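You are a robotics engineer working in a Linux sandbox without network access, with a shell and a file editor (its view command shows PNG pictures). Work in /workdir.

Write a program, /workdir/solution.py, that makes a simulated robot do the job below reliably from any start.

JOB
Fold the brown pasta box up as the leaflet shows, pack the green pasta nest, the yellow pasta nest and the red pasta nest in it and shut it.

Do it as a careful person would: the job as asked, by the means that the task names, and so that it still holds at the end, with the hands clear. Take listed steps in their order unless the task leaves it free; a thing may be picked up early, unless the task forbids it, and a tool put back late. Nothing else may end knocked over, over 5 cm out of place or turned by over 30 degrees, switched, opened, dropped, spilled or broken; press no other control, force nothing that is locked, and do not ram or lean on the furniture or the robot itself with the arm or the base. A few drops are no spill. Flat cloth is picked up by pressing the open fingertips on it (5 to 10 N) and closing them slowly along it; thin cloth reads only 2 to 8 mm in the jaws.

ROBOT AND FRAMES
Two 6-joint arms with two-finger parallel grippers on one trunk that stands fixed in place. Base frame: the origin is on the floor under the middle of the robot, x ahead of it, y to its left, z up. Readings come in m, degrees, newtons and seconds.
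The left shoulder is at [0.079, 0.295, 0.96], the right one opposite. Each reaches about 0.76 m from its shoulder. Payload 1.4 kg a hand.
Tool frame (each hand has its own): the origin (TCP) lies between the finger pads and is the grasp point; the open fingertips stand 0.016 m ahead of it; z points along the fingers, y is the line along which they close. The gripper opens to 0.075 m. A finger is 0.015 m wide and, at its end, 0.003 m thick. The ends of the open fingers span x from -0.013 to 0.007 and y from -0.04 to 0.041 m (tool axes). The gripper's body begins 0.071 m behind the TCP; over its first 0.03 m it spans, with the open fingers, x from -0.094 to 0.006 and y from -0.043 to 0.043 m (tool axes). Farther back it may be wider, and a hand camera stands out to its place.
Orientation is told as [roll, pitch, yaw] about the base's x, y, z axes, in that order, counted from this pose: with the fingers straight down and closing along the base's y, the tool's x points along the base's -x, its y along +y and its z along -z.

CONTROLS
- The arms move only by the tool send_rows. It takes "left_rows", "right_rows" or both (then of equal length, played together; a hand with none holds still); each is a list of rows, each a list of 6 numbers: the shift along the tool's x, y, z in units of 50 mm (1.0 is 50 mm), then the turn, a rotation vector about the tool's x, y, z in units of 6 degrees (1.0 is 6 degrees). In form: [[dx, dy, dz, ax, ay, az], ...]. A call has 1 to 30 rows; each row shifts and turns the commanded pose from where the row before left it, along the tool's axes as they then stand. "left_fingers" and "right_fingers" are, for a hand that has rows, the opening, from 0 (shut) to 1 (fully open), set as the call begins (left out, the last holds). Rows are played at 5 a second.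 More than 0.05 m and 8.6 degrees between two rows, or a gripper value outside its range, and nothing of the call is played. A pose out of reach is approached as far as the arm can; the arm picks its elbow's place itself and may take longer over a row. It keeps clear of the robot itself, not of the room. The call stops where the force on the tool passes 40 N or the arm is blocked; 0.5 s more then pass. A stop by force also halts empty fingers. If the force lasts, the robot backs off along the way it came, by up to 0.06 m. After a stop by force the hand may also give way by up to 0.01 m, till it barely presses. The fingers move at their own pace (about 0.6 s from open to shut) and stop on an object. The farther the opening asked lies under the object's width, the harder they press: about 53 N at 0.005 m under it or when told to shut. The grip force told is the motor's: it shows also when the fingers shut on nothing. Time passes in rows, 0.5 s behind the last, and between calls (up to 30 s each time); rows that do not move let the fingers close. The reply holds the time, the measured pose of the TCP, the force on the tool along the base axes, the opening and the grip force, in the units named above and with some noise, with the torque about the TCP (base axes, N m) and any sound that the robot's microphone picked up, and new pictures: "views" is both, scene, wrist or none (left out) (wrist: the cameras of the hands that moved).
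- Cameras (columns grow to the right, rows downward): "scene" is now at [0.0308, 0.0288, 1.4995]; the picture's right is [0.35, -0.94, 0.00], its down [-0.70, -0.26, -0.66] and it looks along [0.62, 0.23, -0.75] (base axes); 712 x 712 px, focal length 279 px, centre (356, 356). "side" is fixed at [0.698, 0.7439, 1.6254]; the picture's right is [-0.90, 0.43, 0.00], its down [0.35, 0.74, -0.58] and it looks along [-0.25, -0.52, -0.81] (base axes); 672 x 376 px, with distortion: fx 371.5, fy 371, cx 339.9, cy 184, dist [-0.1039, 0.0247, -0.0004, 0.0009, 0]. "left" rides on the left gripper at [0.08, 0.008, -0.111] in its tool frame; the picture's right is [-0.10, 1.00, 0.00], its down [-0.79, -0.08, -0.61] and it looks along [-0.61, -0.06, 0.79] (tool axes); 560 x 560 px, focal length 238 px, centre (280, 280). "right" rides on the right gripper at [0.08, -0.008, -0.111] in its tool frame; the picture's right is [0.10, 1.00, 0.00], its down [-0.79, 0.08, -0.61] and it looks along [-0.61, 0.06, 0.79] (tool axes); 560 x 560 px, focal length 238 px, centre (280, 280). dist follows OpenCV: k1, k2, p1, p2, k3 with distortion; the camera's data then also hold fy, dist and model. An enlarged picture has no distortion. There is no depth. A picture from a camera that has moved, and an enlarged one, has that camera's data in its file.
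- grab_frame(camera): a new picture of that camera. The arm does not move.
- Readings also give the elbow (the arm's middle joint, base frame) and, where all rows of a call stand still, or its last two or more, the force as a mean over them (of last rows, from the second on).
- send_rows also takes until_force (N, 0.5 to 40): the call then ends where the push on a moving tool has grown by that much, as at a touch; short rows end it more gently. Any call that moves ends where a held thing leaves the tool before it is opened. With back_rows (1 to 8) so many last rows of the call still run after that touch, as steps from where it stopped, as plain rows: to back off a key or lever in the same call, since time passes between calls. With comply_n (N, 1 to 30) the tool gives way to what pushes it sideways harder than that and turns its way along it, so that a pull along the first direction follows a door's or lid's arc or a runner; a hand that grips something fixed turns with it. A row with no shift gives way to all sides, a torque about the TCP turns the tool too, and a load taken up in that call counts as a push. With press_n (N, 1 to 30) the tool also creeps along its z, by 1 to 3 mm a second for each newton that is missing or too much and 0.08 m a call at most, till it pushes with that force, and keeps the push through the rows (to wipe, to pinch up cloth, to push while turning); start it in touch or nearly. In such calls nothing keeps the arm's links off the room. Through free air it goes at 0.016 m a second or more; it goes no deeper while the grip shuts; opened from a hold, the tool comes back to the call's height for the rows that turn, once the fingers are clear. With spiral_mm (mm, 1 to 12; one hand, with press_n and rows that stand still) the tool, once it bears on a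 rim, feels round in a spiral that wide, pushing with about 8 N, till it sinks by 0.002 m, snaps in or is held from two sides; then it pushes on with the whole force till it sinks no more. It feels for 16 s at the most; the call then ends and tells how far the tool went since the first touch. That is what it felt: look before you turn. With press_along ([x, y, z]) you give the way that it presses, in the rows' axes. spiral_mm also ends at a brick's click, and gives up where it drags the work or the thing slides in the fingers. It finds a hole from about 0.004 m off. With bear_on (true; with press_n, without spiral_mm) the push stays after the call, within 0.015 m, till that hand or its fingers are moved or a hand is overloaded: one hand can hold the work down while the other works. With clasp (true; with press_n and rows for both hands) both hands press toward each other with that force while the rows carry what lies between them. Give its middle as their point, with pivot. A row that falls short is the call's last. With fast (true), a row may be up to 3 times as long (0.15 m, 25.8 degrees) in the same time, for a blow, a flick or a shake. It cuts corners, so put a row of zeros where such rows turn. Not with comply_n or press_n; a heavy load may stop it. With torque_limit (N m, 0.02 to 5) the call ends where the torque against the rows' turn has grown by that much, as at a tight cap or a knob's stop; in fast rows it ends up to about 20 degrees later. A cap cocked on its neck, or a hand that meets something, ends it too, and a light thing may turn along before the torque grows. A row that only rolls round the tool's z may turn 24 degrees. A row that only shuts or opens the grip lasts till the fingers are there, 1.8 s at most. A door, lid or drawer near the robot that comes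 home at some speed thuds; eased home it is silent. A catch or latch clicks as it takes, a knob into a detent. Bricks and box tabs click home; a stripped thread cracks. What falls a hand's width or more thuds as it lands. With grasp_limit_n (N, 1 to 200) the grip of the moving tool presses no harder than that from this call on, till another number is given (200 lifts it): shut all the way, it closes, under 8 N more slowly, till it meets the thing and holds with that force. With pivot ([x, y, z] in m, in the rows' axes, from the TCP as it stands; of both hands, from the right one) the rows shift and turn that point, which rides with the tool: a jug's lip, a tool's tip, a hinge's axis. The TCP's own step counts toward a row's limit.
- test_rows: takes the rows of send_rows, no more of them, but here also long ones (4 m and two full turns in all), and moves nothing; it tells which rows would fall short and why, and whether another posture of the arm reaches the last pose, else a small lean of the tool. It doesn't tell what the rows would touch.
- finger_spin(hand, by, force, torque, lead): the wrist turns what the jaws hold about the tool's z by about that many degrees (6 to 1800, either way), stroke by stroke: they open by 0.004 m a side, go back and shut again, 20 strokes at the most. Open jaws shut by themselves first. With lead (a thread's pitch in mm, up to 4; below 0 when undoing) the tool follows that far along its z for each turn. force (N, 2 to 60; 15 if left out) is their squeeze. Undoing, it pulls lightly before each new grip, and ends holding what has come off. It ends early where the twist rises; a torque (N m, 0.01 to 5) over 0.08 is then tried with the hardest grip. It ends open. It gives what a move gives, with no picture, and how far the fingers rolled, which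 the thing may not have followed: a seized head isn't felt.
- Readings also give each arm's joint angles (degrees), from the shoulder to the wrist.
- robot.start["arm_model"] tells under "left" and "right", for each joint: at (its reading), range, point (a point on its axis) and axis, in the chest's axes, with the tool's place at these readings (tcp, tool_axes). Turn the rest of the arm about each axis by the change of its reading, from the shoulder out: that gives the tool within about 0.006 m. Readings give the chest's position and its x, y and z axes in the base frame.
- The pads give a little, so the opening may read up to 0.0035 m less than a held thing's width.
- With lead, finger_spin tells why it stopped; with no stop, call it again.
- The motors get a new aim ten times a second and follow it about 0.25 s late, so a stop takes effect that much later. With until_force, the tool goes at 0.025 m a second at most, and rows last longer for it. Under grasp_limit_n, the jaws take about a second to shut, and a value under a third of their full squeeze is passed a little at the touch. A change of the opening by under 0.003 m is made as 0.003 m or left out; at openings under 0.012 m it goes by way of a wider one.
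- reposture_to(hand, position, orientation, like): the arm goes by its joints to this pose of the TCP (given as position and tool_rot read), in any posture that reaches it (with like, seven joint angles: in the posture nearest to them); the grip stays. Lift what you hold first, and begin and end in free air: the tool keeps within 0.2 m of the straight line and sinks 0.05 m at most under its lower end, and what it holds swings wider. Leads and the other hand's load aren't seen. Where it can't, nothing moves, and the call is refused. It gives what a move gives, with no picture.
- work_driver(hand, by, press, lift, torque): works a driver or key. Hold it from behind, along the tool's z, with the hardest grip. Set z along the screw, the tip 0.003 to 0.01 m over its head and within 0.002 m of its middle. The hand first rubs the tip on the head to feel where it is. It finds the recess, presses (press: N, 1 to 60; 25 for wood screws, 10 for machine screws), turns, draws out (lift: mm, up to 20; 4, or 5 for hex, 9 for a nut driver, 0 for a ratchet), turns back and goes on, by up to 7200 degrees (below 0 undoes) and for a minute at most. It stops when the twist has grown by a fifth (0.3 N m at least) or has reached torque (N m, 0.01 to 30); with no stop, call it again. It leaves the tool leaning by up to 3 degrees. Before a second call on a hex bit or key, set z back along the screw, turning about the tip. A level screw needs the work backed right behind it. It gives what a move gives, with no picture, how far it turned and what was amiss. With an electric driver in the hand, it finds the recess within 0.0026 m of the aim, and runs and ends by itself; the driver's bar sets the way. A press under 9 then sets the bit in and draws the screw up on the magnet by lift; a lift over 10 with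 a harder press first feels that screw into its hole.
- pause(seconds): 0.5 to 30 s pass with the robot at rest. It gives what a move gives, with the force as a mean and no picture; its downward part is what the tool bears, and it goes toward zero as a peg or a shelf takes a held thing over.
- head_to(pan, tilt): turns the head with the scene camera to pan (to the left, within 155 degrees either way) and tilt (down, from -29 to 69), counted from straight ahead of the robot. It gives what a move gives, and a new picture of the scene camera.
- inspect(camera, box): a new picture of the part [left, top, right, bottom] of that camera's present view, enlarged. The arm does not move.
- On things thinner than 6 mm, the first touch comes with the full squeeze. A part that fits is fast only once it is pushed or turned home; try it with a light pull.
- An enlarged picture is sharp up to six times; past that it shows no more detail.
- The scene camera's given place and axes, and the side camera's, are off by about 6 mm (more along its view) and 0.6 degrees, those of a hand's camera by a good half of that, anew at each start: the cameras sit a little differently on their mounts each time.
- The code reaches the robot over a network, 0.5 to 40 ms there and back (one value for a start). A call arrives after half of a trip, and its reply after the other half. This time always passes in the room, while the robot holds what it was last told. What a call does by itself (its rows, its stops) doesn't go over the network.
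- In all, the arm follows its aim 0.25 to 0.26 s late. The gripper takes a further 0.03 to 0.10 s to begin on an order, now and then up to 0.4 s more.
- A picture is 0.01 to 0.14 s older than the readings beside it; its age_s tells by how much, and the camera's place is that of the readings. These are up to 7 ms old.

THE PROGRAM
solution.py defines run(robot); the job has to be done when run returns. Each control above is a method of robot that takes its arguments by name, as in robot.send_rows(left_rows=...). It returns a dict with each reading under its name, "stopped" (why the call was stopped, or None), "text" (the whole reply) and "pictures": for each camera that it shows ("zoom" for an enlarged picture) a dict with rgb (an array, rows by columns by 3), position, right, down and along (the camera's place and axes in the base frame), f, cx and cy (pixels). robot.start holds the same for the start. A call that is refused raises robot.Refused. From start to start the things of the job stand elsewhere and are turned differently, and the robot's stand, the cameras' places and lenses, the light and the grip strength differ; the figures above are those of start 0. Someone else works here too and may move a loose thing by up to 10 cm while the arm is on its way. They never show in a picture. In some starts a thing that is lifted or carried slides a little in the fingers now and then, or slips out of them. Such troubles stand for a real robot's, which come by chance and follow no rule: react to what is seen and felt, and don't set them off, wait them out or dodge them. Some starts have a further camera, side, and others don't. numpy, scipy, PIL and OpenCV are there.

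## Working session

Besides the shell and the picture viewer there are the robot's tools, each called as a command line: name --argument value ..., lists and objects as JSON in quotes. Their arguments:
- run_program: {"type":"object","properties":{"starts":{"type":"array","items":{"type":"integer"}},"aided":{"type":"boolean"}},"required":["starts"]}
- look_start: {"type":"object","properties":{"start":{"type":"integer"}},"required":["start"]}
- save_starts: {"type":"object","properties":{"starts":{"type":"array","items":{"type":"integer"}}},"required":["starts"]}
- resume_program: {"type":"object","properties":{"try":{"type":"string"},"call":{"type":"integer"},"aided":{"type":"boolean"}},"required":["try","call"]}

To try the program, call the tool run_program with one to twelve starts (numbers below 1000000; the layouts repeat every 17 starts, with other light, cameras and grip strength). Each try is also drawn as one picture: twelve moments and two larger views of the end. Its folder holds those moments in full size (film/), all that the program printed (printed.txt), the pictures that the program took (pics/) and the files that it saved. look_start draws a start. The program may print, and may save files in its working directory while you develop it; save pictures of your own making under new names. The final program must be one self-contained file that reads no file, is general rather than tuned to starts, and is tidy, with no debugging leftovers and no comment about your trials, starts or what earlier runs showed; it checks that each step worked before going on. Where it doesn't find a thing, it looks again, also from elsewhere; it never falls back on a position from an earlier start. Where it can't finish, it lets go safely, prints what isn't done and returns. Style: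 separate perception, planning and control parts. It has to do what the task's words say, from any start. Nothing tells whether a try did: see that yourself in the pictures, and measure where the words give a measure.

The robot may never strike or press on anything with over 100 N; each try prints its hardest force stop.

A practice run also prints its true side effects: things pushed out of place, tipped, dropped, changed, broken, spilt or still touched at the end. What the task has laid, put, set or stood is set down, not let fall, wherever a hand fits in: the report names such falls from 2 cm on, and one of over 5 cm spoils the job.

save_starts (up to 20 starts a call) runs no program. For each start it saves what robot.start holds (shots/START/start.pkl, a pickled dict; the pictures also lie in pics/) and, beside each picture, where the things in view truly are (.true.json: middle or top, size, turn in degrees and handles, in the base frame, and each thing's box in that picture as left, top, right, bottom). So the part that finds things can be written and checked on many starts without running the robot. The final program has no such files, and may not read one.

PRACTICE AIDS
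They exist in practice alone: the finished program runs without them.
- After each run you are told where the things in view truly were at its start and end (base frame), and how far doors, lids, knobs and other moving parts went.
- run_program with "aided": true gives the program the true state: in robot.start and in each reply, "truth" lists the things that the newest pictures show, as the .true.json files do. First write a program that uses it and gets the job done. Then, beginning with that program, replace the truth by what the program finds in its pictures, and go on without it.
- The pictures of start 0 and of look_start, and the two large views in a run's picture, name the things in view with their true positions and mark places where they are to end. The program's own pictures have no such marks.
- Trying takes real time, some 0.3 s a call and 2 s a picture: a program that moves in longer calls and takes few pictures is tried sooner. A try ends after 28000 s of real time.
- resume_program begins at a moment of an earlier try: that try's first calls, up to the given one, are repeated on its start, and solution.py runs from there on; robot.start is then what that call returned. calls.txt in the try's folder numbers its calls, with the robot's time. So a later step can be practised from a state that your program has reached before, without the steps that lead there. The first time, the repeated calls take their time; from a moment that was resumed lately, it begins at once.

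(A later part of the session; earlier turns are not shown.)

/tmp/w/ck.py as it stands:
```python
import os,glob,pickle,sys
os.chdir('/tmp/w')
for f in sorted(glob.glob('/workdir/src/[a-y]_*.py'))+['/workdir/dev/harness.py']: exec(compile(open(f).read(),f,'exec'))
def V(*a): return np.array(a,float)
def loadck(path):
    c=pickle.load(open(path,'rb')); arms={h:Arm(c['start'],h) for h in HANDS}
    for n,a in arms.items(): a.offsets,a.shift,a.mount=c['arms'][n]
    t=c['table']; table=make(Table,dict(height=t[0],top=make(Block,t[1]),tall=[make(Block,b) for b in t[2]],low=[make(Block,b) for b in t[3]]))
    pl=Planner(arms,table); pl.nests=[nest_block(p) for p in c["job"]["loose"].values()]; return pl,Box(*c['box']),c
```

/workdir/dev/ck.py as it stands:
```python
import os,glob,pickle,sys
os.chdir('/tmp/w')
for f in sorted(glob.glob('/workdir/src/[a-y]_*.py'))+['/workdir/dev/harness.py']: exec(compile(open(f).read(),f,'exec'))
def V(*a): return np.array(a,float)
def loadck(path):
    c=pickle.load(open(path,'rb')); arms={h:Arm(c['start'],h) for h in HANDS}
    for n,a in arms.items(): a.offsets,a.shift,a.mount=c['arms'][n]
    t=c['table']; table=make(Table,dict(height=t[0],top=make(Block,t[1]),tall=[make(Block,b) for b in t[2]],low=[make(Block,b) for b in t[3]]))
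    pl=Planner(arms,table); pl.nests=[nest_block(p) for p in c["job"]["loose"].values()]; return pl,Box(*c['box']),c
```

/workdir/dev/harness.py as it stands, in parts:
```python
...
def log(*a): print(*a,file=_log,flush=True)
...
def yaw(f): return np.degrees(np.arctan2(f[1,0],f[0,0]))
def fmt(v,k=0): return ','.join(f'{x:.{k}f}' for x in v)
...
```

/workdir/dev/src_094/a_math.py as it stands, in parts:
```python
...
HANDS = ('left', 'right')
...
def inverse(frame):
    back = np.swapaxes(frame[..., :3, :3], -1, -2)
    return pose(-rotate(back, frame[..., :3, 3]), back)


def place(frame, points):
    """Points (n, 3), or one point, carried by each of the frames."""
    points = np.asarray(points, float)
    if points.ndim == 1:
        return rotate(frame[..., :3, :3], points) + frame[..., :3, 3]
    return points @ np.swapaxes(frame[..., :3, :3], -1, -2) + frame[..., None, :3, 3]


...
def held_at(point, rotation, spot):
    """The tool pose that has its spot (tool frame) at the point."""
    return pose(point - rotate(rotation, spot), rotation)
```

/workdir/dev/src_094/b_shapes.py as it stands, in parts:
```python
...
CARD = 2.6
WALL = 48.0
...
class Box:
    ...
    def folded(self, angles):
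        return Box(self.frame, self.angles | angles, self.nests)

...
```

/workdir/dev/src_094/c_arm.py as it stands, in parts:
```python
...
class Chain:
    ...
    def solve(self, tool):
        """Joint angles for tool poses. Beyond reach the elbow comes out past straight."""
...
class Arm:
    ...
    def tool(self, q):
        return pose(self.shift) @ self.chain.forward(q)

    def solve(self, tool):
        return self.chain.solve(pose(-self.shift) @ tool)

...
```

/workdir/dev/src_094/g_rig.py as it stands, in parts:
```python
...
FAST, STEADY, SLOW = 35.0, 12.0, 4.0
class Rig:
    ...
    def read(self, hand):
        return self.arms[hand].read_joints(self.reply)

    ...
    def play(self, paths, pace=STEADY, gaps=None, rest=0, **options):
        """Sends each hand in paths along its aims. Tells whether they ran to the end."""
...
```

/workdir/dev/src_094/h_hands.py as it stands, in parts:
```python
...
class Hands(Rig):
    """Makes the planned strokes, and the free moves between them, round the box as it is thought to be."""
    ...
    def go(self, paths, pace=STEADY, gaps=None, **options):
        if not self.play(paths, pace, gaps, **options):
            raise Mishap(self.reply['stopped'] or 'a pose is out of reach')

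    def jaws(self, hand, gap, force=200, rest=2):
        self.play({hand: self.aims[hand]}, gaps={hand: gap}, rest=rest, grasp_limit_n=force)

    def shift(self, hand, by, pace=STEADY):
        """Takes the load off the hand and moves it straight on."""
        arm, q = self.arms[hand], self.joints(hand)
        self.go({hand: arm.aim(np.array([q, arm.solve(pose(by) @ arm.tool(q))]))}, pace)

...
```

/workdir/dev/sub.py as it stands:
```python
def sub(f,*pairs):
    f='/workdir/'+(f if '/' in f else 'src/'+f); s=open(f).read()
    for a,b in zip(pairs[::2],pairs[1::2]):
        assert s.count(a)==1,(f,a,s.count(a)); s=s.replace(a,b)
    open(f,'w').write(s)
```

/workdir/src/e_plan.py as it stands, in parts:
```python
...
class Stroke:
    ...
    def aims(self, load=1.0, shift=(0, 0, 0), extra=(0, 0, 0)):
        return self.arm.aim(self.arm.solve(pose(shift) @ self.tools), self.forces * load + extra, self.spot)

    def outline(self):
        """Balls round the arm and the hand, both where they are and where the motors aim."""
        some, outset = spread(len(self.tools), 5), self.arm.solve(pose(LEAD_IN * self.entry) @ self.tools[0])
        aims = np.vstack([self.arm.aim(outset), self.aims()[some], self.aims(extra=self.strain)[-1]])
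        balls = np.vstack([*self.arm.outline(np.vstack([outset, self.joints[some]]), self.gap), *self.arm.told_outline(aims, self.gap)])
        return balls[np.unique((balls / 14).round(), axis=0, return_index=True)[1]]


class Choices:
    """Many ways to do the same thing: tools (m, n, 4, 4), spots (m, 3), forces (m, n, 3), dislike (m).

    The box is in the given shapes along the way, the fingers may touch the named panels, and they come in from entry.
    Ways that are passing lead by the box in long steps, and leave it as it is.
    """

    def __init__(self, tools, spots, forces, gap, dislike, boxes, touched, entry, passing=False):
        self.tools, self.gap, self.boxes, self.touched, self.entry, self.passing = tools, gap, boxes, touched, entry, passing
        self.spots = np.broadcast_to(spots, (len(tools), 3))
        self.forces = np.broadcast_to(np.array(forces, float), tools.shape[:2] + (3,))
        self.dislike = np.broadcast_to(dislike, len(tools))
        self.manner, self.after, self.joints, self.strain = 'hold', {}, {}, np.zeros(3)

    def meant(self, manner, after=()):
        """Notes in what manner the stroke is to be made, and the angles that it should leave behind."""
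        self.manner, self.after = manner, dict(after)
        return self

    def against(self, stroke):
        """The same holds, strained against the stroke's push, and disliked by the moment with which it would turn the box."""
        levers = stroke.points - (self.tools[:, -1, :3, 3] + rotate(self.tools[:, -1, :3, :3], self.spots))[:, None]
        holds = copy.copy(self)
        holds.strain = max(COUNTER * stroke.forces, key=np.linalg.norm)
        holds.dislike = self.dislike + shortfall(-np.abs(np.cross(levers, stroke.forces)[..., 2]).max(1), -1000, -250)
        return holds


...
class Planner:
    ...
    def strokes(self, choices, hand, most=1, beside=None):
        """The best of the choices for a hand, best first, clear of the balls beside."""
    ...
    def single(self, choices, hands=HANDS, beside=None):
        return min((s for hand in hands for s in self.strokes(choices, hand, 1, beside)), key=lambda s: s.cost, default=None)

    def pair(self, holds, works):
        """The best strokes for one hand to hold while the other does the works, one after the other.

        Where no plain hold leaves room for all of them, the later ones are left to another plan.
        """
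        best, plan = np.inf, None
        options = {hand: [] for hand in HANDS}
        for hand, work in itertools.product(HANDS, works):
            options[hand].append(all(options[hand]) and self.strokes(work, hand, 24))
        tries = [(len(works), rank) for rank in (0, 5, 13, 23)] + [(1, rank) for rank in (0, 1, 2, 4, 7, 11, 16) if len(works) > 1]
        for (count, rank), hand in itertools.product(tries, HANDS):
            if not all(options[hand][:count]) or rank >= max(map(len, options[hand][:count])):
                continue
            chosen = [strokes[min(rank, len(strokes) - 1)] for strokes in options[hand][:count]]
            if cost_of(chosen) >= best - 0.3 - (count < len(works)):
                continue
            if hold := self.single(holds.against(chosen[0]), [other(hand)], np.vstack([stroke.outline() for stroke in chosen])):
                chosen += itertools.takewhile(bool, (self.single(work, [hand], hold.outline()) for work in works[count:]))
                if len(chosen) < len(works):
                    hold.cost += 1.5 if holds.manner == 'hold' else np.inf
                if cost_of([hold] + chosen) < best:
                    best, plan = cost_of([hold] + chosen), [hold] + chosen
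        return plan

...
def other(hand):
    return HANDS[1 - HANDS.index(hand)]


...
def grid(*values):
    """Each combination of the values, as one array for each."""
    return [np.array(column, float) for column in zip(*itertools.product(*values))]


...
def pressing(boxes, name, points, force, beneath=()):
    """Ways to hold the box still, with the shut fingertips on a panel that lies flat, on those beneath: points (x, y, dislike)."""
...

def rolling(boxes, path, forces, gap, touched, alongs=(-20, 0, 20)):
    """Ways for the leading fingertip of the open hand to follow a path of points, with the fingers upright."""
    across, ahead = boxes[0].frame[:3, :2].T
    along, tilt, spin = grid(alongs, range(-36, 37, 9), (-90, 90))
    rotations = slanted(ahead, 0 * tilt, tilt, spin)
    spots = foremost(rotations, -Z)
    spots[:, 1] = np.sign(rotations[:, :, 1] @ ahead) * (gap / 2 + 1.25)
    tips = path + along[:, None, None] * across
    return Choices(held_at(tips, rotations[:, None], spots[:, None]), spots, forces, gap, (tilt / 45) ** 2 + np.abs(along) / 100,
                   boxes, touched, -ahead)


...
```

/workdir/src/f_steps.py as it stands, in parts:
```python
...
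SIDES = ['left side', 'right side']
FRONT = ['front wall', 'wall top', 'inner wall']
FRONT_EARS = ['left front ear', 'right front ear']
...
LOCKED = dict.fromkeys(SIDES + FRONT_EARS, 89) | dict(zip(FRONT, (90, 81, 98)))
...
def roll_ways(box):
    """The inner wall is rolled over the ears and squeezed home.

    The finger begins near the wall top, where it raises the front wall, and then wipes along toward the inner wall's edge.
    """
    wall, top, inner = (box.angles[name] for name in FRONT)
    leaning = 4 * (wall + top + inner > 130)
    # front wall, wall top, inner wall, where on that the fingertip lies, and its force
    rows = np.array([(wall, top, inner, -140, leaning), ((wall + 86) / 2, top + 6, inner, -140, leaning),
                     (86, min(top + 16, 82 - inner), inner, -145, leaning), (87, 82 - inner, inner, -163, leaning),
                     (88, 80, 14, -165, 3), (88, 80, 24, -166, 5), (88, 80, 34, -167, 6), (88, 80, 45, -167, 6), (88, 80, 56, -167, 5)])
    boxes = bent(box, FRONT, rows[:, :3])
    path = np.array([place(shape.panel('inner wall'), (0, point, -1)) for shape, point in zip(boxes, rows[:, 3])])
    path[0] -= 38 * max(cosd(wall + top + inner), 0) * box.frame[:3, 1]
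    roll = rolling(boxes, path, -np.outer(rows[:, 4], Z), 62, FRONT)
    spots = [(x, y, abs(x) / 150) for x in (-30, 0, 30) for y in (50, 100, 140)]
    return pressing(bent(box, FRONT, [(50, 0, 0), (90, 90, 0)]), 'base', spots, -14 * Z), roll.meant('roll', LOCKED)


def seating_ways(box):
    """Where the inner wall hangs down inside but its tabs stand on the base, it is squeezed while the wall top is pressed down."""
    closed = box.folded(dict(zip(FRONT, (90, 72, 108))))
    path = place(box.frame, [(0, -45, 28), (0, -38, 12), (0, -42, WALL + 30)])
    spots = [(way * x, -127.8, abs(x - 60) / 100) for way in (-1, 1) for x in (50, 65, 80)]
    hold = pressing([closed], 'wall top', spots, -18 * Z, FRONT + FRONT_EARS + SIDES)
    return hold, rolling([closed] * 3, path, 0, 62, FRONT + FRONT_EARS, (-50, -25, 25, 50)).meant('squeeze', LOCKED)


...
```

```bash
cd /workdir; cat > /tmp/s2.py <<'E'
exec(open('/workdir/dev/ck.py').read())
import re,time
for run in sys.argv[1:]:
    lines=open(f'/workdir/runs/{run}/log.txt').read().split('\n')
    k=[i for i,l in enumerate(lines) if 'heard' in l][0]
    n=[int(re.search(r'#(\d+)',l).group(1)) for l in lines[k:] if 'LOOK' in l][0]
    pl,box,c=loadck(f'/workdir/runs/{run}/ck/{n}.pkl'); t=time.time()
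    box=box.folded(dict(zip(FRONT,(90,70,107))))
    holds,work=seating_ways(box)
    d=lambda k:f"{k.hand[0]}{k.cost:.1f} x{place(inverse(box.frame),k.points[0])[0]:.0f} z({fmt((box.frame[:3,:3].T@k.tools[0,:3,2])*100)})x({fmt((box.frame[:3,:3].T@k.tools[0,:3,0])*10)})"
    out=[]
    for hand in HANDS:
        for r,s in enumerate(pl.strokes(work,hand,72)):
            h=pl.single(holds.against(s),[other(hand)],s.outline())
            if h: out.append((h.cost+s.cost,r,d(h),d(s)))
    print(run,fmt(box.frame[:2,3]),round(yaw(box.frame)),len(out),f'{time.time()-t:.0f}s')
    for o in sorted(out)[:3]: print('    ',o[1:])
E
(python /tmp/s2.py 079_start54 079_start62 079_start66  082_start114 > /tmp/o1 &  python /tmp/s2.py 082_start117 093_start122 073_start38 > /tmp/o2; wait) 2>&1 | cut -c1-200; cat /tmp/o1 /tmp/o2
```

```text
079_start54 439,88 1 6 1s
     (12, 'l0.6 x65 z(-1,-64,-77)x(-7,6,-5)', 'r1.1 x-50 z(59,0,-81)x(-8,0,-6)')
     (16, 'r0.6 x80 z(15,25,-96)x(-3,9,2)', 'l1.1 x-50 z(59,0,-81)x(-8,0,-6)')
     (10, 'l0.9 x80 z(-1,-64,-77)x(-7,6,-5)', 'r0.9 x-25 z(59,0,-81)x(-8,0,-6)')
079_start62 473,97 4 1 0s
     (9, 'l0.7 x80 z(13,-26,-96)x(-3,-9,2)', 'r1.1 x-50 z(59,-0,-81)x(-8,0,-6)')
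079_start66 466,103 1 3 0s
     (14, 'r0.8 x80 z(15,25,-96)x(-3,9,2)', 'l1.1 x-50 z(59,0,-81)x(-8,0,-6)')
     (10, 'l1.1 x50 z(-1,-64,-77)x(-7,6,-5)', 'r1.1 x-50 z(59,0,-81)x(-8,0,-6)')
     (8, 'l1.7 x65 z(-1,-64,-77)x(-7,6,-5)', 'r0.9 x-25 z(59,0,-81)x(-8,0,-6)')
082_start114 370,75 30 11 1s
     (12, 'l0.2 x65 z(-25,-15,-96)x(-5,9,-0)', 'r0.9 x-50 z(45,-0,-89)x(-9,0,-5)')
     (9, 'l0.5 x65 z(-42,-24,-87)x(-5,9,-0)', 'r0.7 x-50 z(31,-0,-95)x(-10,0,-3)')
     (16, 'l0.2 x65 z(-25,-15,-96)x(-5,9,-0)', 'r1.1 x-50 z(59,0,-81)x(-8,0,-6)')
082_start117 417,107 1 9 1s
     (14, 'l0.6 x65 z(-1,-64,-77)x(-7,6,-5)', 'r1.1 x-50 z(59,0,-81)x(-8,0,-6)')
     (14, 'r0.9 x80 z(1,64,-77)x(-7,-5,-5)', 'l0.9 x-50 z(45,-0,-89)x(-9,0,-5)')
     (12, 'l0.9 x80 z(-1,-64,-77)x(-7,6,-5)', 'r0.9 x-25 z(59,0,-81)x(-8,0,-6)')
093_start122 439,97 0 6 1s
     (16, 'r0.5 x80 z(15,25,-96)x(-3,9,2)', 'l1.1 x-50 z(59,-0,-81)x(-8,0,-6)')
     (12, 'l0.6 x65 z(-0,-64,-77)x(-7,5,-5)', 'r1.1 x-50 z(59,-0,-81)x(-8,0,-6)')
     (10, 'l1.0 x80 z(-0,-64,-77)x(-7,5,-5)', 'r0.9 x-25 z(59,-0,-81)x(-8,0,-6)')
073_start38 472,89 0 3 1s
     (10, 'l0.9 x50 z(-0,-64,-77)x(-7,5,-5)', 'r1.1 x-50 z(59,-0,-81)x(-8,0,-6)')
     (13, 'r1.1 x80 z(15,25,-96)x(-3,9,2)', 'l1.1 x-50 z(59,-0,-81)x(-8,0,-6)')
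     (8, 'l1.7 x65 z(-0,-64,-77)x(-7,5,-5)', 'r0.9 x-25 z(59,-0,-81)x(-8,0,-6)')
```

```bash
cd /workdir; python - <<'E'
exec(open('/workdir/dev/sub.py').read())
sub('e_plan.py','''def rolling(boxes, path, forces, gap, touched, alongs=(-20, 0, 20)):
    """Ways for the leading fingertip of the open hand to follow a path of points, with the fingers upright."""''',
'''def rolling(boxes, path, forces, gap, touched, stances):
    """Ways for the leading fingertip of the open hand to follow a path of points, in stances (shift, tilt) along the front wall."""''',
'    along, tilt, spin = grid(alongs, range(-36, 37, 9), (-90, 90))\n',
'''    index, spin = grid(range(len(stances)), (-90, 90))
    along, tilt = np.array(stances, float)[index.astype(int)].T
''',
'''        tries = [(len(works), rank) for rank in (0, 5, 13, 23)] + [(1, rank) for rank in (0, 1, 2, 4, 7, 11, 16) if len(works) > 1]
''','''        tries = [(len(works), rank) for rank in (range(24) if len(works[0].tools) <= 24 else (0, 5, 13, 23))]
        tries += [(1, rank) for rank in (0, 1, 2, 4, 7, 11, 16) if len(works) > 1]
''')
sub('f_steps.py',"62, FRONT)\n    spots","62, FRONT, np.transpose(grid((-20, 0, 20), range(-36, 37, 9))))\n    spots",
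'''    path = place(box.frame, [(0, -45, 28), (0, -38, 12), (0, -42, WALL + 30)])
    spots = [(way * x, -127.8, abs(x - 60) / 100) for way in (-1, 1) for x in (50, 65, 80)]
    hold = pressing([closed], 'wall top', spots, -18 * Z, FRONT + FRONT_EARS + SIDES)
    return hold, rolling([closed] * 3, path, 0, 62, FRONT + FRONT_EARS, (-50, -25, 25, 50)).meant('squeeze', LOCKED)
''','''    path = place(box.frame, [(0, -45, 28), (0, -38, CARD), (0, -42, WALL + 30)])
    stances = [(end * x, end * tilt) for end in (-1, 1) for x in (25, 43) for tilt in (18, 27, 36)]
    squeeze = rolling([closed] * 3, path, 0, 62, FRONT + FRONT_EARS + ['base'], stances).meant('squeeze', LOCKED)
    spots = [(end * x, -127.8, abs(x - 60) / 100) for end in (-1, 1) for x in (50, 65, 80)]
    return pressing([closed], 'wall top', spots, -18 * Z, FRONT + FRONT_EARS + SIDES), squeeze
''')
E
cat >> /tmp/s1.py <<'E'
if len(sys.argv)==2:
    for w,v in ((side_ways,dict(name='left side',top=140)),(ear_ways,dict(name='left back ear',top=140)),(top_ways,{}),(front_ways,{}),(roll_ways,{}),(wing_ways,dict(name='left wing',top=150)),(flap_ways,dict(top=112)),(back_ways,dict(manner='push')),(lay_ways,{}),(shutting_ways,{})):
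        print(w.__name__,[len(c.tools) for c in w(box.folded({'back wall':40}),**v) if c])
E
(python /tmp/s1.py 079_start51 079_start53 079_start54 079_start55 079_start58 079_start62 079_start66 079_start67 082_start114 082_start115 > /tmp/o1 & python /tmp/s1.py  082_start116 082_start117 093_start122 073_start1 073_start26 073_start31 073_start33 073_start34 073_start38 073_start5 > /tmp/o2; wait;  python /tmp/s1.py 073_start8) 2>&1 | cut -c1-200; cat /tmp/o1 /tmp/o2
```

```text
073_start8 423,24 15 hold:l0.6 x65 z(-16,-62,-77)x(-5,7,-5) squeeze:r0.8 x-43 z(45,-0,-89)x(-9,0,-5) 0s
side_ways [2268, 378]
ear_ways [3780, 1458]
top_ways [2520, 630]
front_ways [3780, 66]
roll_ways [2268, 54]
wing_ways [2268, 18, 378, 378]
flap_ways [2268, 18]
back_ways [2520, 84]
lay_ways [2520, 2268]
shutting_ways [14, 245, 168]
079_start51 369,184 44 hold:l0.4 x65 z(-34,-35,-87)x(-7,7,-0) squeeze:r0.6 x-43 z(31,-0,-95)x(-10,0,-3) 0s
079_start53 334,58 45 hold:l0.4 x65 z(-34,-34,-87)x(-7,7,-0) squeeze:r0.6 x-43 z(31,0,-95)x(-10,0,-3) 0s
079_start54 439,88 1 hold:l0.9 x80 z(-1,-64,-77)x(-7,6,-5) squeeze:r0.8 x-43 z(45,-0,-89)x(-9,0,-5) 0s
079_start55 424,96 0 hold:l0.7 x65 z(0,-64,-77)x(-7,5,-5) squeeze:r1.1 x-43 z(59,-0,-81)x(-8,0,-6) 0s
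079_start58 346,252 58 hold:l0.2 x65 z(-25,-16,-96)x(-5,8,-0) squeeze:r0.8 x-43 z(45,-0,-89)x(-9,0,-5) 0s
079_start62 473,97 4 hold:l0.9 x50 z(-5,-64,-77)x(-7,6,-5) squeeze:r1.1 x-43 z(59,-0,-81)x(-8,0,-6) 0s
079_start66 466,103 1 hold:r1.2 x80 z(15,25,-96)x(-3,9,2) squeeze:l1.1 x-43 z(59,0,-81)x(-8,0,-6) 0s
079_start67 324,212 44 hold:l0.5 x80 z(-34,-35,-87)x(-7,7,-0) squeeze:r0.4 x-25 z(31,0,-95)x(-10,0,-3) 0s
082_start114 370,75 30 hold:l0.4 x65 z(-25,-15,-96)x(-5,9,-0) squeeze:r0.8 x-43 z(45,-0,-89)x(-9,0,-5) 0s
082_start115 360,236 56 hold:l0.3 x65 z(-48,-4,-87)x(-6,-8,3) squeeze:r0.8 x-43 z(45,-0,-89)x(-9,0,-5) 0s
082_start116 391,209 48 hold:l0.5 x80 z(-36,-32,-87)x(-7,7,-0) squeeze:r0.6 x-25 z(45,0,-89)x(-9,0,-5) 0s
082_start117 417,107 1 hold:r0.8 x80 z(1,64,-77)x(-7,-5,-5) squeeze:l0.8 x-43 z(45,-0,-89)x(-9,0,-5) 0s
093_start122 439,97 0 hold:l0.7 x65 z(-0,-64,-77)x(-7,5,-5) squeeze:r1.1 x-43 z(59,-0,-81)x(-8,0,-6) 0s
073_start1 336,106 32 hold:l0.5 x80 z(-43,-23,-87)x(-5,9,-0) squeeze:r0.6 x-43 z(31,-0,-95)x(-10,0,-3) 0s
073_start26 344,65 29 hold:l0.3 x80 z(-14,-26,-96)x(-3,9,-2) squeeze:r0.8 x-43 z(45,-0,-89)x(-9,0,-5) 0s
073_start31 381,174 48 hold:l0.5 x80 z(-36,-33,-87)x(-7,7,-0) squeeze:r0.6 x-43 z(31,0,-95)x(-10,0,-3) 0s
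073_start33 372,179 41 hold:l0.3 x65 z(-32,-36,-87)x(-8,7,-0) squeeze:r0.6 x-43 z(31,-0,-95)x(-10,0,-3) 0s
073_start34 364,184 45 hold:l0.3 x65 z(-34,-34,-87)x(-7,7,-0) squeeze:r0.6 x-43 z(31,0,-95)x(-10,0,-3) 0s
073_start38 472,89 0 hold:l1.2 x65 z(-0,-64,-77)x(-7,5,-5) squeeze:r1.1 x-43 z(59,-0,-81)x(-8,0,-6) 0s
073_start5 366,106 19 hold:l0.4 x50 z(-36,-32,-87)x(-7,7,-0) squeeze:r0.8 x-43 z(45,-0,-89)x(-9,0,-5) 0s
```

```bash
cd /workdir; python - <<'E'
exec(open('/workdir/dev/sub.py').read())
sub('e_plan.py','''        tries = [(len(works), rank) for rank in (range(24) if len(works[0].tools) <= 24 else (0, 5, 13, 23))]
        tries += [(1, rank) for rank in (0, 1, 2, 4, 7, 11, 16) if len(works) > 1]
''','''        tries = [(len(works), rank) for rank in works[0].ranks] + [(1, rank) for rank in (0, 1, 2, 4, 7, 11, 16) if len(works) > 1]
''',
"""        self.manner, self.after, self.joints, self.strain = 'hold', {}, {}, np.zeros(3)
""","""        self.manner, self.after, self.joints, self.strain = 'hold', {}, {}, np.zeros(3)
        self.ranks = (0, 5, 13, 23)
""",
"""    Ways that are passing lead by the box in long steps, and leave it as it is.
""","""    Ways that are passing lead by the box in long steps, and leave it as it is. A hold is sought for those of the given ranks.
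""")
sub('f_steps.py',""".meant('squeeze', LOCKED)
""",""".meant('squeeze', LOCKED)
    squeeze.ranks = range(len(stances))
""")
E
cat > dev/xq.py <<'E'
"""the first clamp only squeezes, so that the tabs stay on the base"""
_clamp=Hands.clamp
def weak(self,work,hold):
    if work.manner!='roll': return _clamp(self,work,hold)
    hand, arm, frame, lowest = work.hand, work.arm, self.box.frame, work.spot * [1, 0, 1]
    aim=lambda point,push=0: arm.aim(arm.solve(held_at(point, work.tools[-1, :3, :3], lowest)), -push * Z, lowest)
    def grip(aims,gap,force):
        for _ in range(4):
            if self.play({hand: aims, hold.hand: hold.aims()[-1]}, SLOW, {hand: gap}, rest=3, grasp_limit_n=force): return
    foot = place(frame, (place(inverse(frame), work.points[-1])[0], -66, CARD))
    grip(self.aims[hand], 28, 200); grip(aim(foot, 5), 28, 200)
    foot = np.r_[(foot - 5 * frame[:3, 1])[:2], place(self.tool(hand), lowest)[2]]
    grip(aim(foot + 7 * Z), 0, 200); self.jaws(hand,44); self.go({hand: aim(foot + (WALL + 14) * Z)}); self.shift(hand,30*Z); log('SABOTAGED')
Hands.clamp=weak
E
./mk.sh 'truth=False,last=7' xq.py
```

```text
2656 solution.py
```

run_program --starts '[131,106,104,109]' --aided true

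```text
start 131: the program ran to its end; ended at 997 s after 471 calls; force stops 0; side effects: none; picture: runs/100_start131/film.png
truly, at the start (base frame, m): brown pasta box middle [0.357, 0.104, 0.751], turned 45.0 degrees; green pasta nest middle [0.514, -0.208, 0.771], turned -42.0 degrees; brown pasta box inside top [0.356, 0.106, 0.753], turned 45.0 degrees; yellow pasta nest middle [0.574, -0.141, 0.771], turned 8.0 degrees; red pasta nest middle [0.634, -0.074, 0.771], turned 58.0 degrees; brown pasta box back wall middle [0.286, 0.176, 0.751], turned to -0.0 degrees (shut 90.0, open 0.0); brown pasta box right back ear middle [0.368, 0.257, 0.751], turned to 0.0 degrees (shut 90.0, open 0.0); brown pasta box right side middle [0.439, 0.186, 0.751], turned to 0.0 degrees (shut 90.0, open 0.0); brown pasta box left back ear middle [0.204, 0.093, 0.751], turned to 0.0 degrees (shut 90.0, open 0.0); brown pasta box lid middle [0.218, 0.243, 0.751], turned to 0.0 degrees (shut 90.0, open 0.0); brown pasta box left side middle [0.275, 0.022, 0.751], turned to 0.0 degrees (shut 90.0, open 0.0); brown pasta box left front ear middle [0.348, -0.05, 0.751], turned to -0.0 degrees (shut 90.0, open 0.0); brown pasta box front wall middle [0.428, 0.033, 0.751], turned to -0.0 degrees (shut 90.0, open 0.0); brown pasta box right lid wing middle [0.29, 0.32, 0.751], turned to 0.0 degrees (shut 90.0, open 0.0); brown pasta box left lid wing middle [0.141, 0.171, 0.751], turned to 0.0 degrees (shut 90.0, open 0.0); brown pasta box wall top middle [0.447, 0.014, 0.751], turned to -0.0 degrees (shut 90.0, open 0.0)
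truly, at the end (base frame, m): brown pasta box middle [0.416, -0.008, 0.752], turned 50.0 degrees; green pasta nest middle [0.54, -0.193, 0.771], turned -42.0 degrees; brown pasta box inside top [0.415, -0.007, 0.753], turned 50.0 degrees; yellow pasta nest middle [0.574, -0.141, 0.771], turned 8.0 degrees; red pasta nest middle [0.634, -0.074, 0.771], turned 58.0 degrees; box leaflet middle [0.441, 0.472, 0.883], turned -47.0 degrees; brown pasta box right lid wing middle [0.33, 0.2, 0.752], turned to 0.2 degrees (shut 90.0, open 0.0); brown pasta box right back ear middle [0.412, 0.1, 0.786], turned to 91.7 degrees (shut 90.0, open 0.0); brown pasta box left front ear middle [0.423, -0.115, 0.787], turned to 89.6 degrees (shut 90.0, open 0.0); brown pasta box lid flap middle [0.195, 0.175, 0.752], turned to 0.0 degrees (shut 90.0, open 0.0); brown pasta box lid middle [0.265, 0.117, 0.751], turned to 0.0 degrees (shut 90.0, open 0.0); brown pasta box left side middle [0.35, -0.088, 0.773], turned to 60.5 degrees (shut 90.0, open 0.0); brown pasta box right side middle [0.483, 0.072, 0.772], turned to 59.1 degrees (shut 90.0, open 0.0); brown pasta box back wall middle [0.339, 0.056, 0.751], turned to -0.0 degrees (shut 90.0, open 0.0)
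truly, parts that move: brown pasta box back wall turns from 90 (shut) to 0 (open) degrees: -0 at the start, -0.5 to 1.6 on the way, -0 at the end; brown pasta box right back ear turns from 90 (shut) to 0 (open) degrees: 0 at the start, -2.6 to 155.2 on the way, 91.7 at the end; brown pasta box right side turns from 90 (shut) to 0 (open) degrees: 0 at the start, 0 to 135.7 on the way, 59.1 at the end; brown pasta box left back ear turns from 90 (shut) to 0 (open) degrees: 0 at the start, -4.3 to 160.4 on the way, 92.1 at the end; brown pasta box lid turns from 90 (shut) to 0 (open) degrees: 0 at the start, 0 to 0.1 on the way, 0 at the end; brown pasta box left side turns from 90 (shut) to 0 (open) degrees: 0 at the start, 0 to 136.6 on the way, 60.5 at the end; brown pasta box left front ear turns from 90 (shut) to 0 (open) degrees: -0 at the start, -4.3 to 136.5 on the way, 89.6 at the end; brown pasta box front wall turns from 90 (shut) to 0 (open) degrees: -0 at the start, -0 to 94.2 on the way, 11.5 at the end

start 106: the program ran to its end; ended at 1051 s after 504 calls; force stops 0; side effects: none; picture: runs/100_start106/film.png
truly, at the start (base frame, m): brown pasta box middle [0.476, 0.171, 0.751], turned 0.0 degrees; green pasta nest middle [0.359, -0.146, 0.771], turned -85.0 degrees; brown pasta box inside top [0.476, 0.173, 0.753], turned 0.0 degrees; yellow pasta nest middle [0.448, -0.137, 0.771], turned -35.0 degrees; red pasta nest middle [0.538, -0.129, 0.771], turned 15.0 degrees; pasta board middle [0.448, -0.137, 0.754], turned -85.0 degrees; brown pasta box left side middle [0.36, 0.171, 0.751], turned to 0.0 degrees (shut 90.0, open 0.0); brown pasta box left front ear middle [0.36, 0.069, 0.751], turned to -0.0 degrees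 (shut 90.0, open 0.0); brown pasta box left back ear middle [0.361, 0.271, 0.751], turned to 0.0 degrees (shut 90.0, open 0.0); brown pasta box inner wall middle [0.476, 0.016, 0.751], turned to 0.0 degrees (shut 90.0, open 0.0); brown pasta box wall top middle [0.476, 0.043, 0.751], turned to -0.0 degrees (shut 90.0, open 0.0); brown pasta box front wall middle [0.476, 0.07, 0.751], turned to -0.0 degrees (shut 90.0, open 0.0); brown pasta box back wall middle [0.476, 0.272, 0.751], turned to -0.0 degrees (shut 90.0, open 0.0); brown pasta box left lid wing middle [0.371, 0.371, 0.751], turned to 0.0 degrees (shut 90.0, open 0.0); brown pasta box lid middle [0.476, 0.367, 0.751], turned to 0.0 degrees (shut 90.0, open 0.0); brown pasta box right front ear middle [0.592, 0.069, 0.751], turned to -0.0 degrees (shut 90.0, open 0.0)
truly, at the end (base frame, m): brown pasta box middle [0.428, 0.092, 0.752], turned -1.0 degrees; green pasta nest middle [0.359, -0.146, 0.771], turned -85.0 degrees; brown pasta box inside top [0.428, 0.094, 0.753], turned -1.0 degrees; yellow pasta nest middle [0.448, -0.137, 0.771], turned -35.0 degrees; red pasta nest middle [0.538, -0.129, 0.771], turned 15.0 degrees; brown pasta box left lid wing middle [0.328, 0.294, 0.752], turned to 0.2 degrees (shut 90.0, open 0.0); brown pasta box lid flap middle [0.435, 0.379, 0.751], turned to 0.0 degrees (shut 90.0, open 0.0); brown pasta box lid middle [0.433, 0.288, 0.752], turned to -0.0 degrees (shut 90.0, open 0.0); brown pasta box left back ear middle [0.353, 0.165, 0.784], turned to 93.5 degrees (shut 90.0, open 0.0); brown pasta box back wall middle [0.431, 0.193, 0.752], turned to 0.0 degrees (shut 90.0, open 0.0); brown pasta box right lid wing middle [0.538, 0.288, 0.752], turned to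 0.1 degrees (shut 90.0, open 0.0); brown pasta box right back ear middle [0.507, 0.162, 0.784], turned to 91.8 degrees (shut 90.0, open 0.0); brown pasta box left side middle [0.327, 0.095, 0.774], turned to 65.8 degrees (shut 90.0, open 0.0); pasta board middle [0.448, -0.137, 0.754], turned -85.0 degrees
truly, parts that move: brown pasta box left side turns from 90 (shut) to 0 (open) degrees: 0 at the start, 0 to 135 on the way, 65.8 at the end; brown pasta box left front ear turns from 90 (shut) to 0 (open) degrees: -0 at the start, -1.5 to 136.1 on the way, 87.1 at the end; brown pasta box left back ear turns from 90 (shut) to 0 (open) degrees: 0 at the start, -1.5 to 162.5 on the way, 93.5 at the end; brown pasta box inner wall turns from 90 (shut) to 0 (open) degrees: 0 at the start, -0.5 to 110.5 on the way, 85.1 at the end; brown pasta box wall top turns from 90 (shut) to 0 (open) degrees: -0 at the start, -0 to 98.2 on the way, 87.4 at the end; brown pasta box front wall turns from 90 (shut) to 0 (open) degrees: -0 at the start, -0 to 94.4 on the way, 13.3 at the end; brown pasta box back wall turns from 90 (shut) to 0 (open) degrees: -0 at the start, -0.1 to 1.7 on the way, 0 at the end; brown pasta box left lid wing turns from 90 (shut) to 0 (open) degrees: 0 at the start, 0 to 0.3 on the way, 0.2 at the end

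start 104: the program ran to its end; ended at 1004 s after 484 calls; force stops 1, the hardest at 40 N; side effects: none; picture: runs/100_start104/film.png
truly, at the start (base frame, m): brown pasta box middle [0.322, 0.14, 0.751], turned 45.0 degrees; green pasta nest middle [0.501, -0.154, 0.771], turned -46.0 degrees; brown pasta box inside top [0.32, 0.141, 0.753], turned 45.0 degrees; yellow pasta nest middle [0.566, -0.092, 0.771], turned 4.0 degrees; red pasta nest middle [0.631, -0.03, 0.771], turned 54.0 degrees; brown pasta box right side middle [0.403, 0.221, 0.751], turned to 0.0 degrees (shut 90.0, open 0.0); brown pasta box back wall middle [0.25, 0.211, 0.751], turned to -0.0 degrees (shut 90.0, open 0.0); brown pasta box right back ear middle [0.332, 0.292, 0.751], turned to 0.0 degrees (shut 90.0, open 0.0); brown pasta box front wall middle [0.393, 0.068, 0.751], turned to -0.0 degrees (shut 90.0, open 0.0); brown pasta box right front ear middle [0.476, 0.149, 0.751], turned to -0.0 degrees (shut 90.0, open 0.0); brown pasta box left front ear middle [0.312, -0.015, 0.751], turned to -0.0 degrees (shut 90.0, open 0.0); brown pasta box lid middle [0.183, 0.278, 0.751], turned to 0.0 degrees (shut 90.0, open 0.0); brown pasta box right lid wing middle [0.255, 0.355, 0.751], turned to 0.0 degrees (shut 90.0, open 0.0); brown pasta box wall top middle [0.412, 0.049, 0.751], turned to -0.0 degrees (shut 90.0, open 0.0); brown pasta box left side middle [0.24, 0.058, 0.751], turned to 0.0 degrees (shut 90.0, open 0.0); brown pasta box left back ear middle [0.169, 0.129, 0.751], turned to 0.0 degrees (shut 90.0, open 0.0)
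truly, at the end (base frame, m): brown pasta box middle [0.382, 0.06, 0.752], turned 19.0 degrees; green pasta nest middle [0.501, -0.154, 0.771], turned -46.0 degrees; brown pasta box inside top [0.381, 0.062, 0.753], turned 19.0 degrees; yellow pasta nest middle [0.566, -0.092, 0.771], turned 4.0 degrees; red pasta nest middle [0.631, -0.03, 0.771], turned 54.0 degrees; box leaflet middle [0.425, 0.497, 0.883], turned -39.0 degrees; brown pasta box lid flap middle [0.29, 0.333, 0.752], turned to 0.0 degrees (shut 90.0, open 0.0); brown pasta box lid middle [0.319, 0.246, 0.751], turned to 0.0 degrees (shut 90.0, open 0.0); brown pasta box right lid wing middle [0.418, 0.283, 0.752], turned to 0.2 degrees (shut 90.0, open 0.0); brown pasta box left lid wing middle [0.218, 0.216, 0.752], turned to 0.2 degrees (shut 90.0, open 0.0); brown pasta box right back ear middle [0.43, 0.154, 0.784], turned to 90.3 degrees (shut 90.0, open 0.0); brown pasta box back wall middle [0.35, 0.156, 0.752], turned to -0.0 degrees (shut 90.0, open 0.0); brown pasta box left back ear middle [0.287, 0.106, 0.784], turned to 89.9 degrees (shut 90.0, open 0.0); brown pasta box right side middle [0.477, 0.092, 0.774], turned to 68.0 degrees (shut 90.0, open 0.0); brown pasta box left front ear middle [0.336, -0.034, 0.785], turned to 87.1 degrees (shut 90.0, open 0.0)
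truly, parts that move: brown pasta box right side turns from 90 (shut) to 0 (open) degrees: 0 at the start, 0 to 135.8 on the way, 68 at the end; brown pasta box back wall turns from 90 (shut) to 0 (open) degrees: -0 at the start, -0.1 to 2.3 on the way, -0 at the end; brown pasta box right back ear turns from 90 (shut) to 0 (open) degrees: 0 at the start, -2.8 to 152.2 on the way, 90.3 at the end; brown pasta box front wall turns from 90 (shut) to 0 (open) degrees: -0 at the start, -0 to 94.3 on the way, 11.8 at the end; brown pasta box right front ear turns from 90 (shut) to 0 (open) degrees: -0 at the start, -2.8 to 134.6 on the way, 87 at the end; brown pasta box left front ear turns from 90 (shut) to 0 (open) degrees: -0 at the start, -3.6 to 136.6 on the way, 87.1 at the end; brown pasta box lid turns from 90 (shut) to 0 (open) degrees: 0 at the start, 0 to 0.1 on the way, 0 at the end; brown pasta box right lid wing turns from 90 (shut) to 0 (open) degrees: 0 at the start, 0 to 0.2 on the way, 0.2 at the end

start 109: the program ran to its end; ended at 658 s after 300 calls; force stops 0; side effects: none; picture: runs/100_start109/film.png
truly, at the start (base frame, m): brown pasta box middle [0.463, 0.14, 0.751], turned 45.0 degrees; green pasta nest middle [0.604, -0.176, 0.771], turned -36.0 degrees; brown pasta box inside top [0.462, 0.141, 0.753], turned 45.0 degrees; yellow pasta nest middle [0.657, -0.103, 0.771], turned 14.0 degrees; red pasta nest middle [0.711, -0.03, 0.771], turned 64.0 degrees; brown pasta box left back ear middle [0.31, 0.129, 0.751], turned to 0.0 degrees (shut 90.0, open 0.0); brown pasta box left lid wing middle [0.247, 0.206, 0.751], turned to 0.0 degrees (shut 90.0, open 0.0); brown pasta box back wall middle [0.392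, 0.211, 0.751], turned to -0.0 degrees (shut 90.0, open 0.0); brown pasta box left side middle [0.381, 0.058, 0.751], turned to 0.0 degrees (shut 90.0, open 0.0); brown pasta box lid middle [0.324, 0.278, 0.751], turned to 0.0 degrees (shut 90.0, open 0.0); brown pasta box lid flap middle [0.26, 0.343, 0.751], turned to 0.0 degrees (shut 90.0, open 0.0); brown pasta box left front ear middle [0.454, -0.014, 0.751], turned to -0.0 degrees (shut 90.0, open 0.0); brown pasta box right back ear middle [0.474, 0.292, 0.751], turned to 0.0 degrees (shut 90.0, open 0.0); brown pasta box right lid wing middle [0.396, 0.355, 0.751], turned to 0.0 degrees (shut 90.0, open 0.0); brown pasta box front wall middle [0.534, 0.068, 0.751], turned to -0.0 degrees (shut 90.0, open 0.0); brown pasta box right side middle [0.545, 0.222, 0.751], turned to 0.0 degrees (shut 90.0, open 0.0)
truly, at the end (base frame, m): brown pasta box middle [0.354, 0.254, 0.752], turned 58.0 degrees; green pasta nest middle [0.604, -0.176, 0.771], turned -36.0 degrees; brown pasta box inside top [0.353, 0.255, 0.753], turned 58.0 degrees; yellow pasta nest middle [0.657, -0.103, 0.771], turned 14.0 degrees; red pasta nest middle [0.711, -0.03, 0.771], turned 64.0 degrees; brown pasta box right back ear middle [0.328, 0.346, 0.776], turned to 95.9 degrees (shut 90.0, open 0.0); brown pasta box right side middle [0.402, 0.332, 0.776], turned to 88.8 degrees (shut 90.0, open 0.0); brown pasta box wall top middle [0.417, 0.215, 0.8], turned to 80.3 degrees (shut 90.0, open 0.0); brown pasta box back wall middle [0.268, 0.306, 0.752], turned to -0.0 degrees (shut 90.0, open 0.0); brown pasta box right front ear middle [0.449, 0.269, 0.776], turned to 89.6 degrees (shut 90.0, open 0.0); brown pasta box left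 back ear middle [0.259, 0.236, 0.776], turned to 92.7 degrees (shut 90.0, open 0.0); brown pasta box right lid wing middle [0.239, 0.448, 0.752], turned to 0.1 degrees (shut 90.0, open 0.0); brown pasta box inner wall middle [0.413, 0.217, 0.777], turned to 98.7 degrees (shut 90.0, open 0.0); brown pasta box front wall middle [0.419, 0.213, 0.776], turned to 89.5 degrees (shut 90.0, open 0.0); brown pasta box lid middle [0.187, 0.357, 0.751], turned to 0.0 degrees (shut 90.0, open 0.0); brown pasta box left side middle [0.306, 0.175, 0.776], turned to 88.8 degrees (shut 90.0, open 0.0)
truly, parts that move: brown pasta box left back ear turns from 90 (shut) to 0 (open) degrees: 0 at the start, -2 to 161 on the way, 92.7 at the end; brown pasta box left lid wing turns from 90 (shut) to 0 (open) degrees: 0 at the start, 0 to 0.1 on the way, 0.1 at the end; brown pasta box back wall turns from 90 (shut) to 0 (open) degrees: -0 at the start, -0.1 to 1.6 on the way, -0 at the end; brown pasta box left side turns from 90 (shut) to 0 (open) degrees: 0 at the start, 0 to 135.4 on the way, 88.8 at the end; brown pasta box lid turns from 90 (shut) to 0 (open) degrees: 0 at the start, 0 to 0.1 on the way, 0 at the end; brown pasta box lid flap turns from 90 (shut) to 0 (open) degrees: 0 at the start, 0 to 0 on the way, 0 at the end; brown pasta box left front ear turns from 90 (shut) to 0 (open) degrees: -0 at the start, -2 to 135.9 on the way, 89.6 at the end; brown pasta box right back ear turns from 90 (shut) to 0 (open) degrees: 0 at the start, -5.4 to 163.1 on the way, 95.9 at the end
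```

```bash
cd /workdir; for s in 131 106 104 109; do echo "=== $s"; grep -B4 -A3 -m1 SABOTAGED runs/100_start$s/log.txt | cut -c1-150; sed -n '/SABOTAGED/,$p' runs/100_start$s/log.txt | grep -E "LOOK|PLAN|MISHAP|heard|TROUBLE|STOP" | sed -E 's/q=.*err//; s/ cpu [0-9]+//; s/(lb|rb)=[0-9]+ //g; s/z\([^)]*\)x\([^)]*\)//g' | cut -c1-130 | head -9; done
```

```text
=== 131
     . 274 r -0,-41,4 F1,-0,3 R8 g9 | l -2,102,2 F1,-2,-15 R14 || L=88 R=88 T=70 I=110 B=1 tilt1
     . 275 r 0,-40,4 F1,-1,3 R1 g44 || lf=89 rf=89 F=88 I=85
     . 276 r -2,-40,59 F0,-1,4 R2 g44 || L=82 R=82 lf=82 rf=82 F=52 T=54 I=56
     . 277 r -2,-42,84 F0,-1,3 R2 g44 || 
SABOTAGED
     . 278 l -2,102,12 F-0,1,2 R4 || 
  LOOK #282 t=604 q=0.39 l6/0.32 r7/0.15 @358,72,17 err -0.3,-0.3,0.7 [T=-4] cpu 3: L=82 R=82 lf=90 rf=89 lb=92 rb=92 F=52 T=54 I=59 stale lf rf F I
  PLAN hold:l0.0 z(-3,-8,-100)x(-9,-5,1) roll:r0.0 z(-0,0,-100)x(-10,0,0)
  LOOK #282 t=604  -0.3,-0.3,0.7 [T=-4]: L=82 R=82 lf=90 rf=89 F=52 T=54 I=59 stale lf rf F I
  PLAN hold:l0.0  roll:r0.0 
   STOP 299 stopped in row 10 (right hand): the held thing left the tool; the commanded pose is now th
  LOOK #311 t=651  -0.5,-1.1,0.4 [lb=-3]: L=79 R=78 lf=87 rf=92 F=32 T=54 I=39 stale lf rf F T I
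  PLAN hold:l0.0  roll:r0.0 
  LOOK #332 t=688  0.2,-0.7,0.2 [lb=-3]: L=68 R=68 lf=89 rf=87 F=14 T=83 I=91 stale lf F T I
  PLAN hold:l0.9  hoist:r0.2 
  LOOK #348 t=725  0.3,-0.9,0.2 [L=4 lb=-3]: L=66 R=66 lf=88 rf=87 F=14 T=81 I=91 stale lf F T I
  PLAN hold:l0.9  hoist:r0.6 
=== 106
     . 309 r -3,-41,2 F1,-1,5 R6 g8 | l 4,97,4 F0,1,-16 R21 || L=88 R=88 T=70 I=110
     . 310 r -3,-41,4 F1,-1,4 R7 g44 || I=108
     . 311 r -1,-39,60 F1,-0,2 R2 g44 || 
     . 312 r -3,-40,86 F0,-1,3 R2 g44 || 
SABOTAGED
     . 313 l -1,99,10 F0,0,5 R3 || 
  resync ['0.4,0.0,-0.2,-0.4,0.7,0.5', '0.5,-0.6,-0.1,-0.3,1.0,0.7'] > ['-0.1,-0.0,0.0,-0.1,0.3,-0.1', '-0.1,0.0,-0.2,0.2,0.3,-0.1'] set() 1.5s
  LOOK #319 t=690 q=0.37 l5/0.38 r7/0.42 @418,91,-2 err -0.5,-0.1,-0.3 [] cpu 3: L=88 R=88 lf=92 rf=89 lb=94 rb=92 F=88 T=59 I=31 stale lf rf F T I
  LOOK #319 t=690  -0.5,-0.1,-0.3 []: L=88 R=88 lf=92 rf=89 F=88 T=59 I=31 stale lf rf F T I
  PLAN hold:l0.0  roll:r0.0 
  LOOK #340 t=724  -0.1,0.4,-0.2 [R=3]: L=84 R=84 lf=87 rf=87 F=53 T=42 I=71 stale lf rf F T I
  PLAN hold:l0.0  roll:r0.0 
  LOOK #366 t=765  -0.9,-1.1,0.5 [R=4]: L=78 R=79 lf=87 rf=86 F=28 T=44 I=68 stale lf rf F T I
  PLAN hold:l0.7  hoist:r0.8 
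  LOOK #382 t=800  0.2,-1.0,-0.1 []: L=75 R=77 lf=84 rf=86 F=27 T=22 I=68 stale lf rf F T I
  PLAN hold:l0.6  hoist:r0.8 
  LOOK #398 t=836  0.3,-0.6,0.1 [R=4]: L=74 R=75 lf=84 rf=88 F=30 T=17 I=68 stale lf rf F T I
=== 104
     . 285 r -1,-39,4 F1,0,3 R4 g8 | l 0,101,2 F-0,1,-14 R21 || B=1 @346,103,19 tilt1
     . 286 r -2,-38,5 F1,-0,4 R4 g44 || lf=89 rf=89 F=88 T=69 I=84
     . 287 r -0,-37,60 F1,-1,3 R3 g44 || L=83 R=83 lf=82 rf=82 F=53 T=53 I=57
     . 288 r 0,-35,87 F0,-1,3 R9 g44 || 
SABOTAGED
     . 289 l -1,100,12 F2,1,8 R4 || 
  resync ['0.4,-0.2,0.1,-0.4,0.8,0.4', '0.3,-0.1,0.3,-1.1,0.5,0.9'] > ['0.2,0.1,-0.2,-0.1,0.7,0.3', '-0.1,-0.1,0.1,-0.5,0.3,0.4'] set() 1.5s
  LOOK #295 t=606 q=0.40 l10/0.31 r9/0.07 @346,103,18 err 0.5,0.3,-0.1 [I=4] cpu 3: L=83 R=83 lf=89 rf=90 lb=90 rb=90 F=53 T=48 I=57 stale lf rf F T
  LOOK #295 t=606  0.5,0.3,-0.1 [I=4]: L=83 R=83 lf=89 rf=90 F=53 T=48 I=57 stale lf rf F T
  PLAN hold:l0.0  roll:r0.0 
   STOP 312 stopped in row 9 (right hand): the held thing left the tool; the commanded pose is now the
  LOOK #324 t=654  0.2,0.4,0.4 [rf=19]: L=78 R=73 lf=90 rf=72 F=29 T=57 I=37 stale lf F T I
  PLAN hold:l1.3  hoist:r0.3 
  LOOK #340 t=691  0.8,-0.1,0.4 [rf=14]: L=76 R=73 lf=90 rf=77 F=30 T=41 I=37 stale lf F T I
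  PLAN lug:l0.0  344,110 19
  LOOK #351 t=708  0.0,0.6,-0.5 [rf=14]: L=76 R=78 lf=91 rf=77 F=30 T=38 I=37 stale lf F T I
  PLAN hold:l0.0  roll:r0.0 
=== 109
     . 270 r -20,-39,4 F-4,0,4 R4 g8 | l 2,105,1 F0,-1,-11 R17 || L=88 R=88 T=71 I=109 B=1 @345,251,59 tilt1
     . 271 r -21,-40,4 F-3,0,3 R3 g44 || T=70 I=108
     . 272 r -21,-38,57 F-4,-0,4 R2 g44 || 
     . 273 r -23,-39,80 F-3,-1,4 R2 g44 || 
SABOTAGED
     . 274 l 3,104,13 F0,1,4 R3 || 
  resync ['0.0,0.0,0.3,-0.2,0.4,0.0', '0.0,-0.7,-0.2,-0.0,0.7,0.7'] > ['0.1,0.1,-0.0,-0.1,0.5,0.1', '0.1,-0.4,0.3,-0.2,0.5,0.6'] set() 1.5s
  LOOK #280 t=614 q=0.33 l2/0.31 r12/0.45 @345,252,59 err 1.1,0.5,0.1 [T=12 I=-33] cpu 3: L=88 R=88 lf=89 rf=90 lb=93 rb=96 F=90 T=70 I=108 stale lf P
  LOOK #280 t=614  1.1,0.5,0.1 [T=12 I=-33]: L=88 R=88 lf=89 rf=90 F=90 T=70 I=108 stale lf P lw
  PLAN hold:l0.2  squeeze:r0.8 
   !! heard: click, click 16
  LOOK #300 t=657  0.5,0.4,0.2 []: L=89 R=89 lf=89 rf=90 F=90 T=80 I=99 stale lf P lw
```

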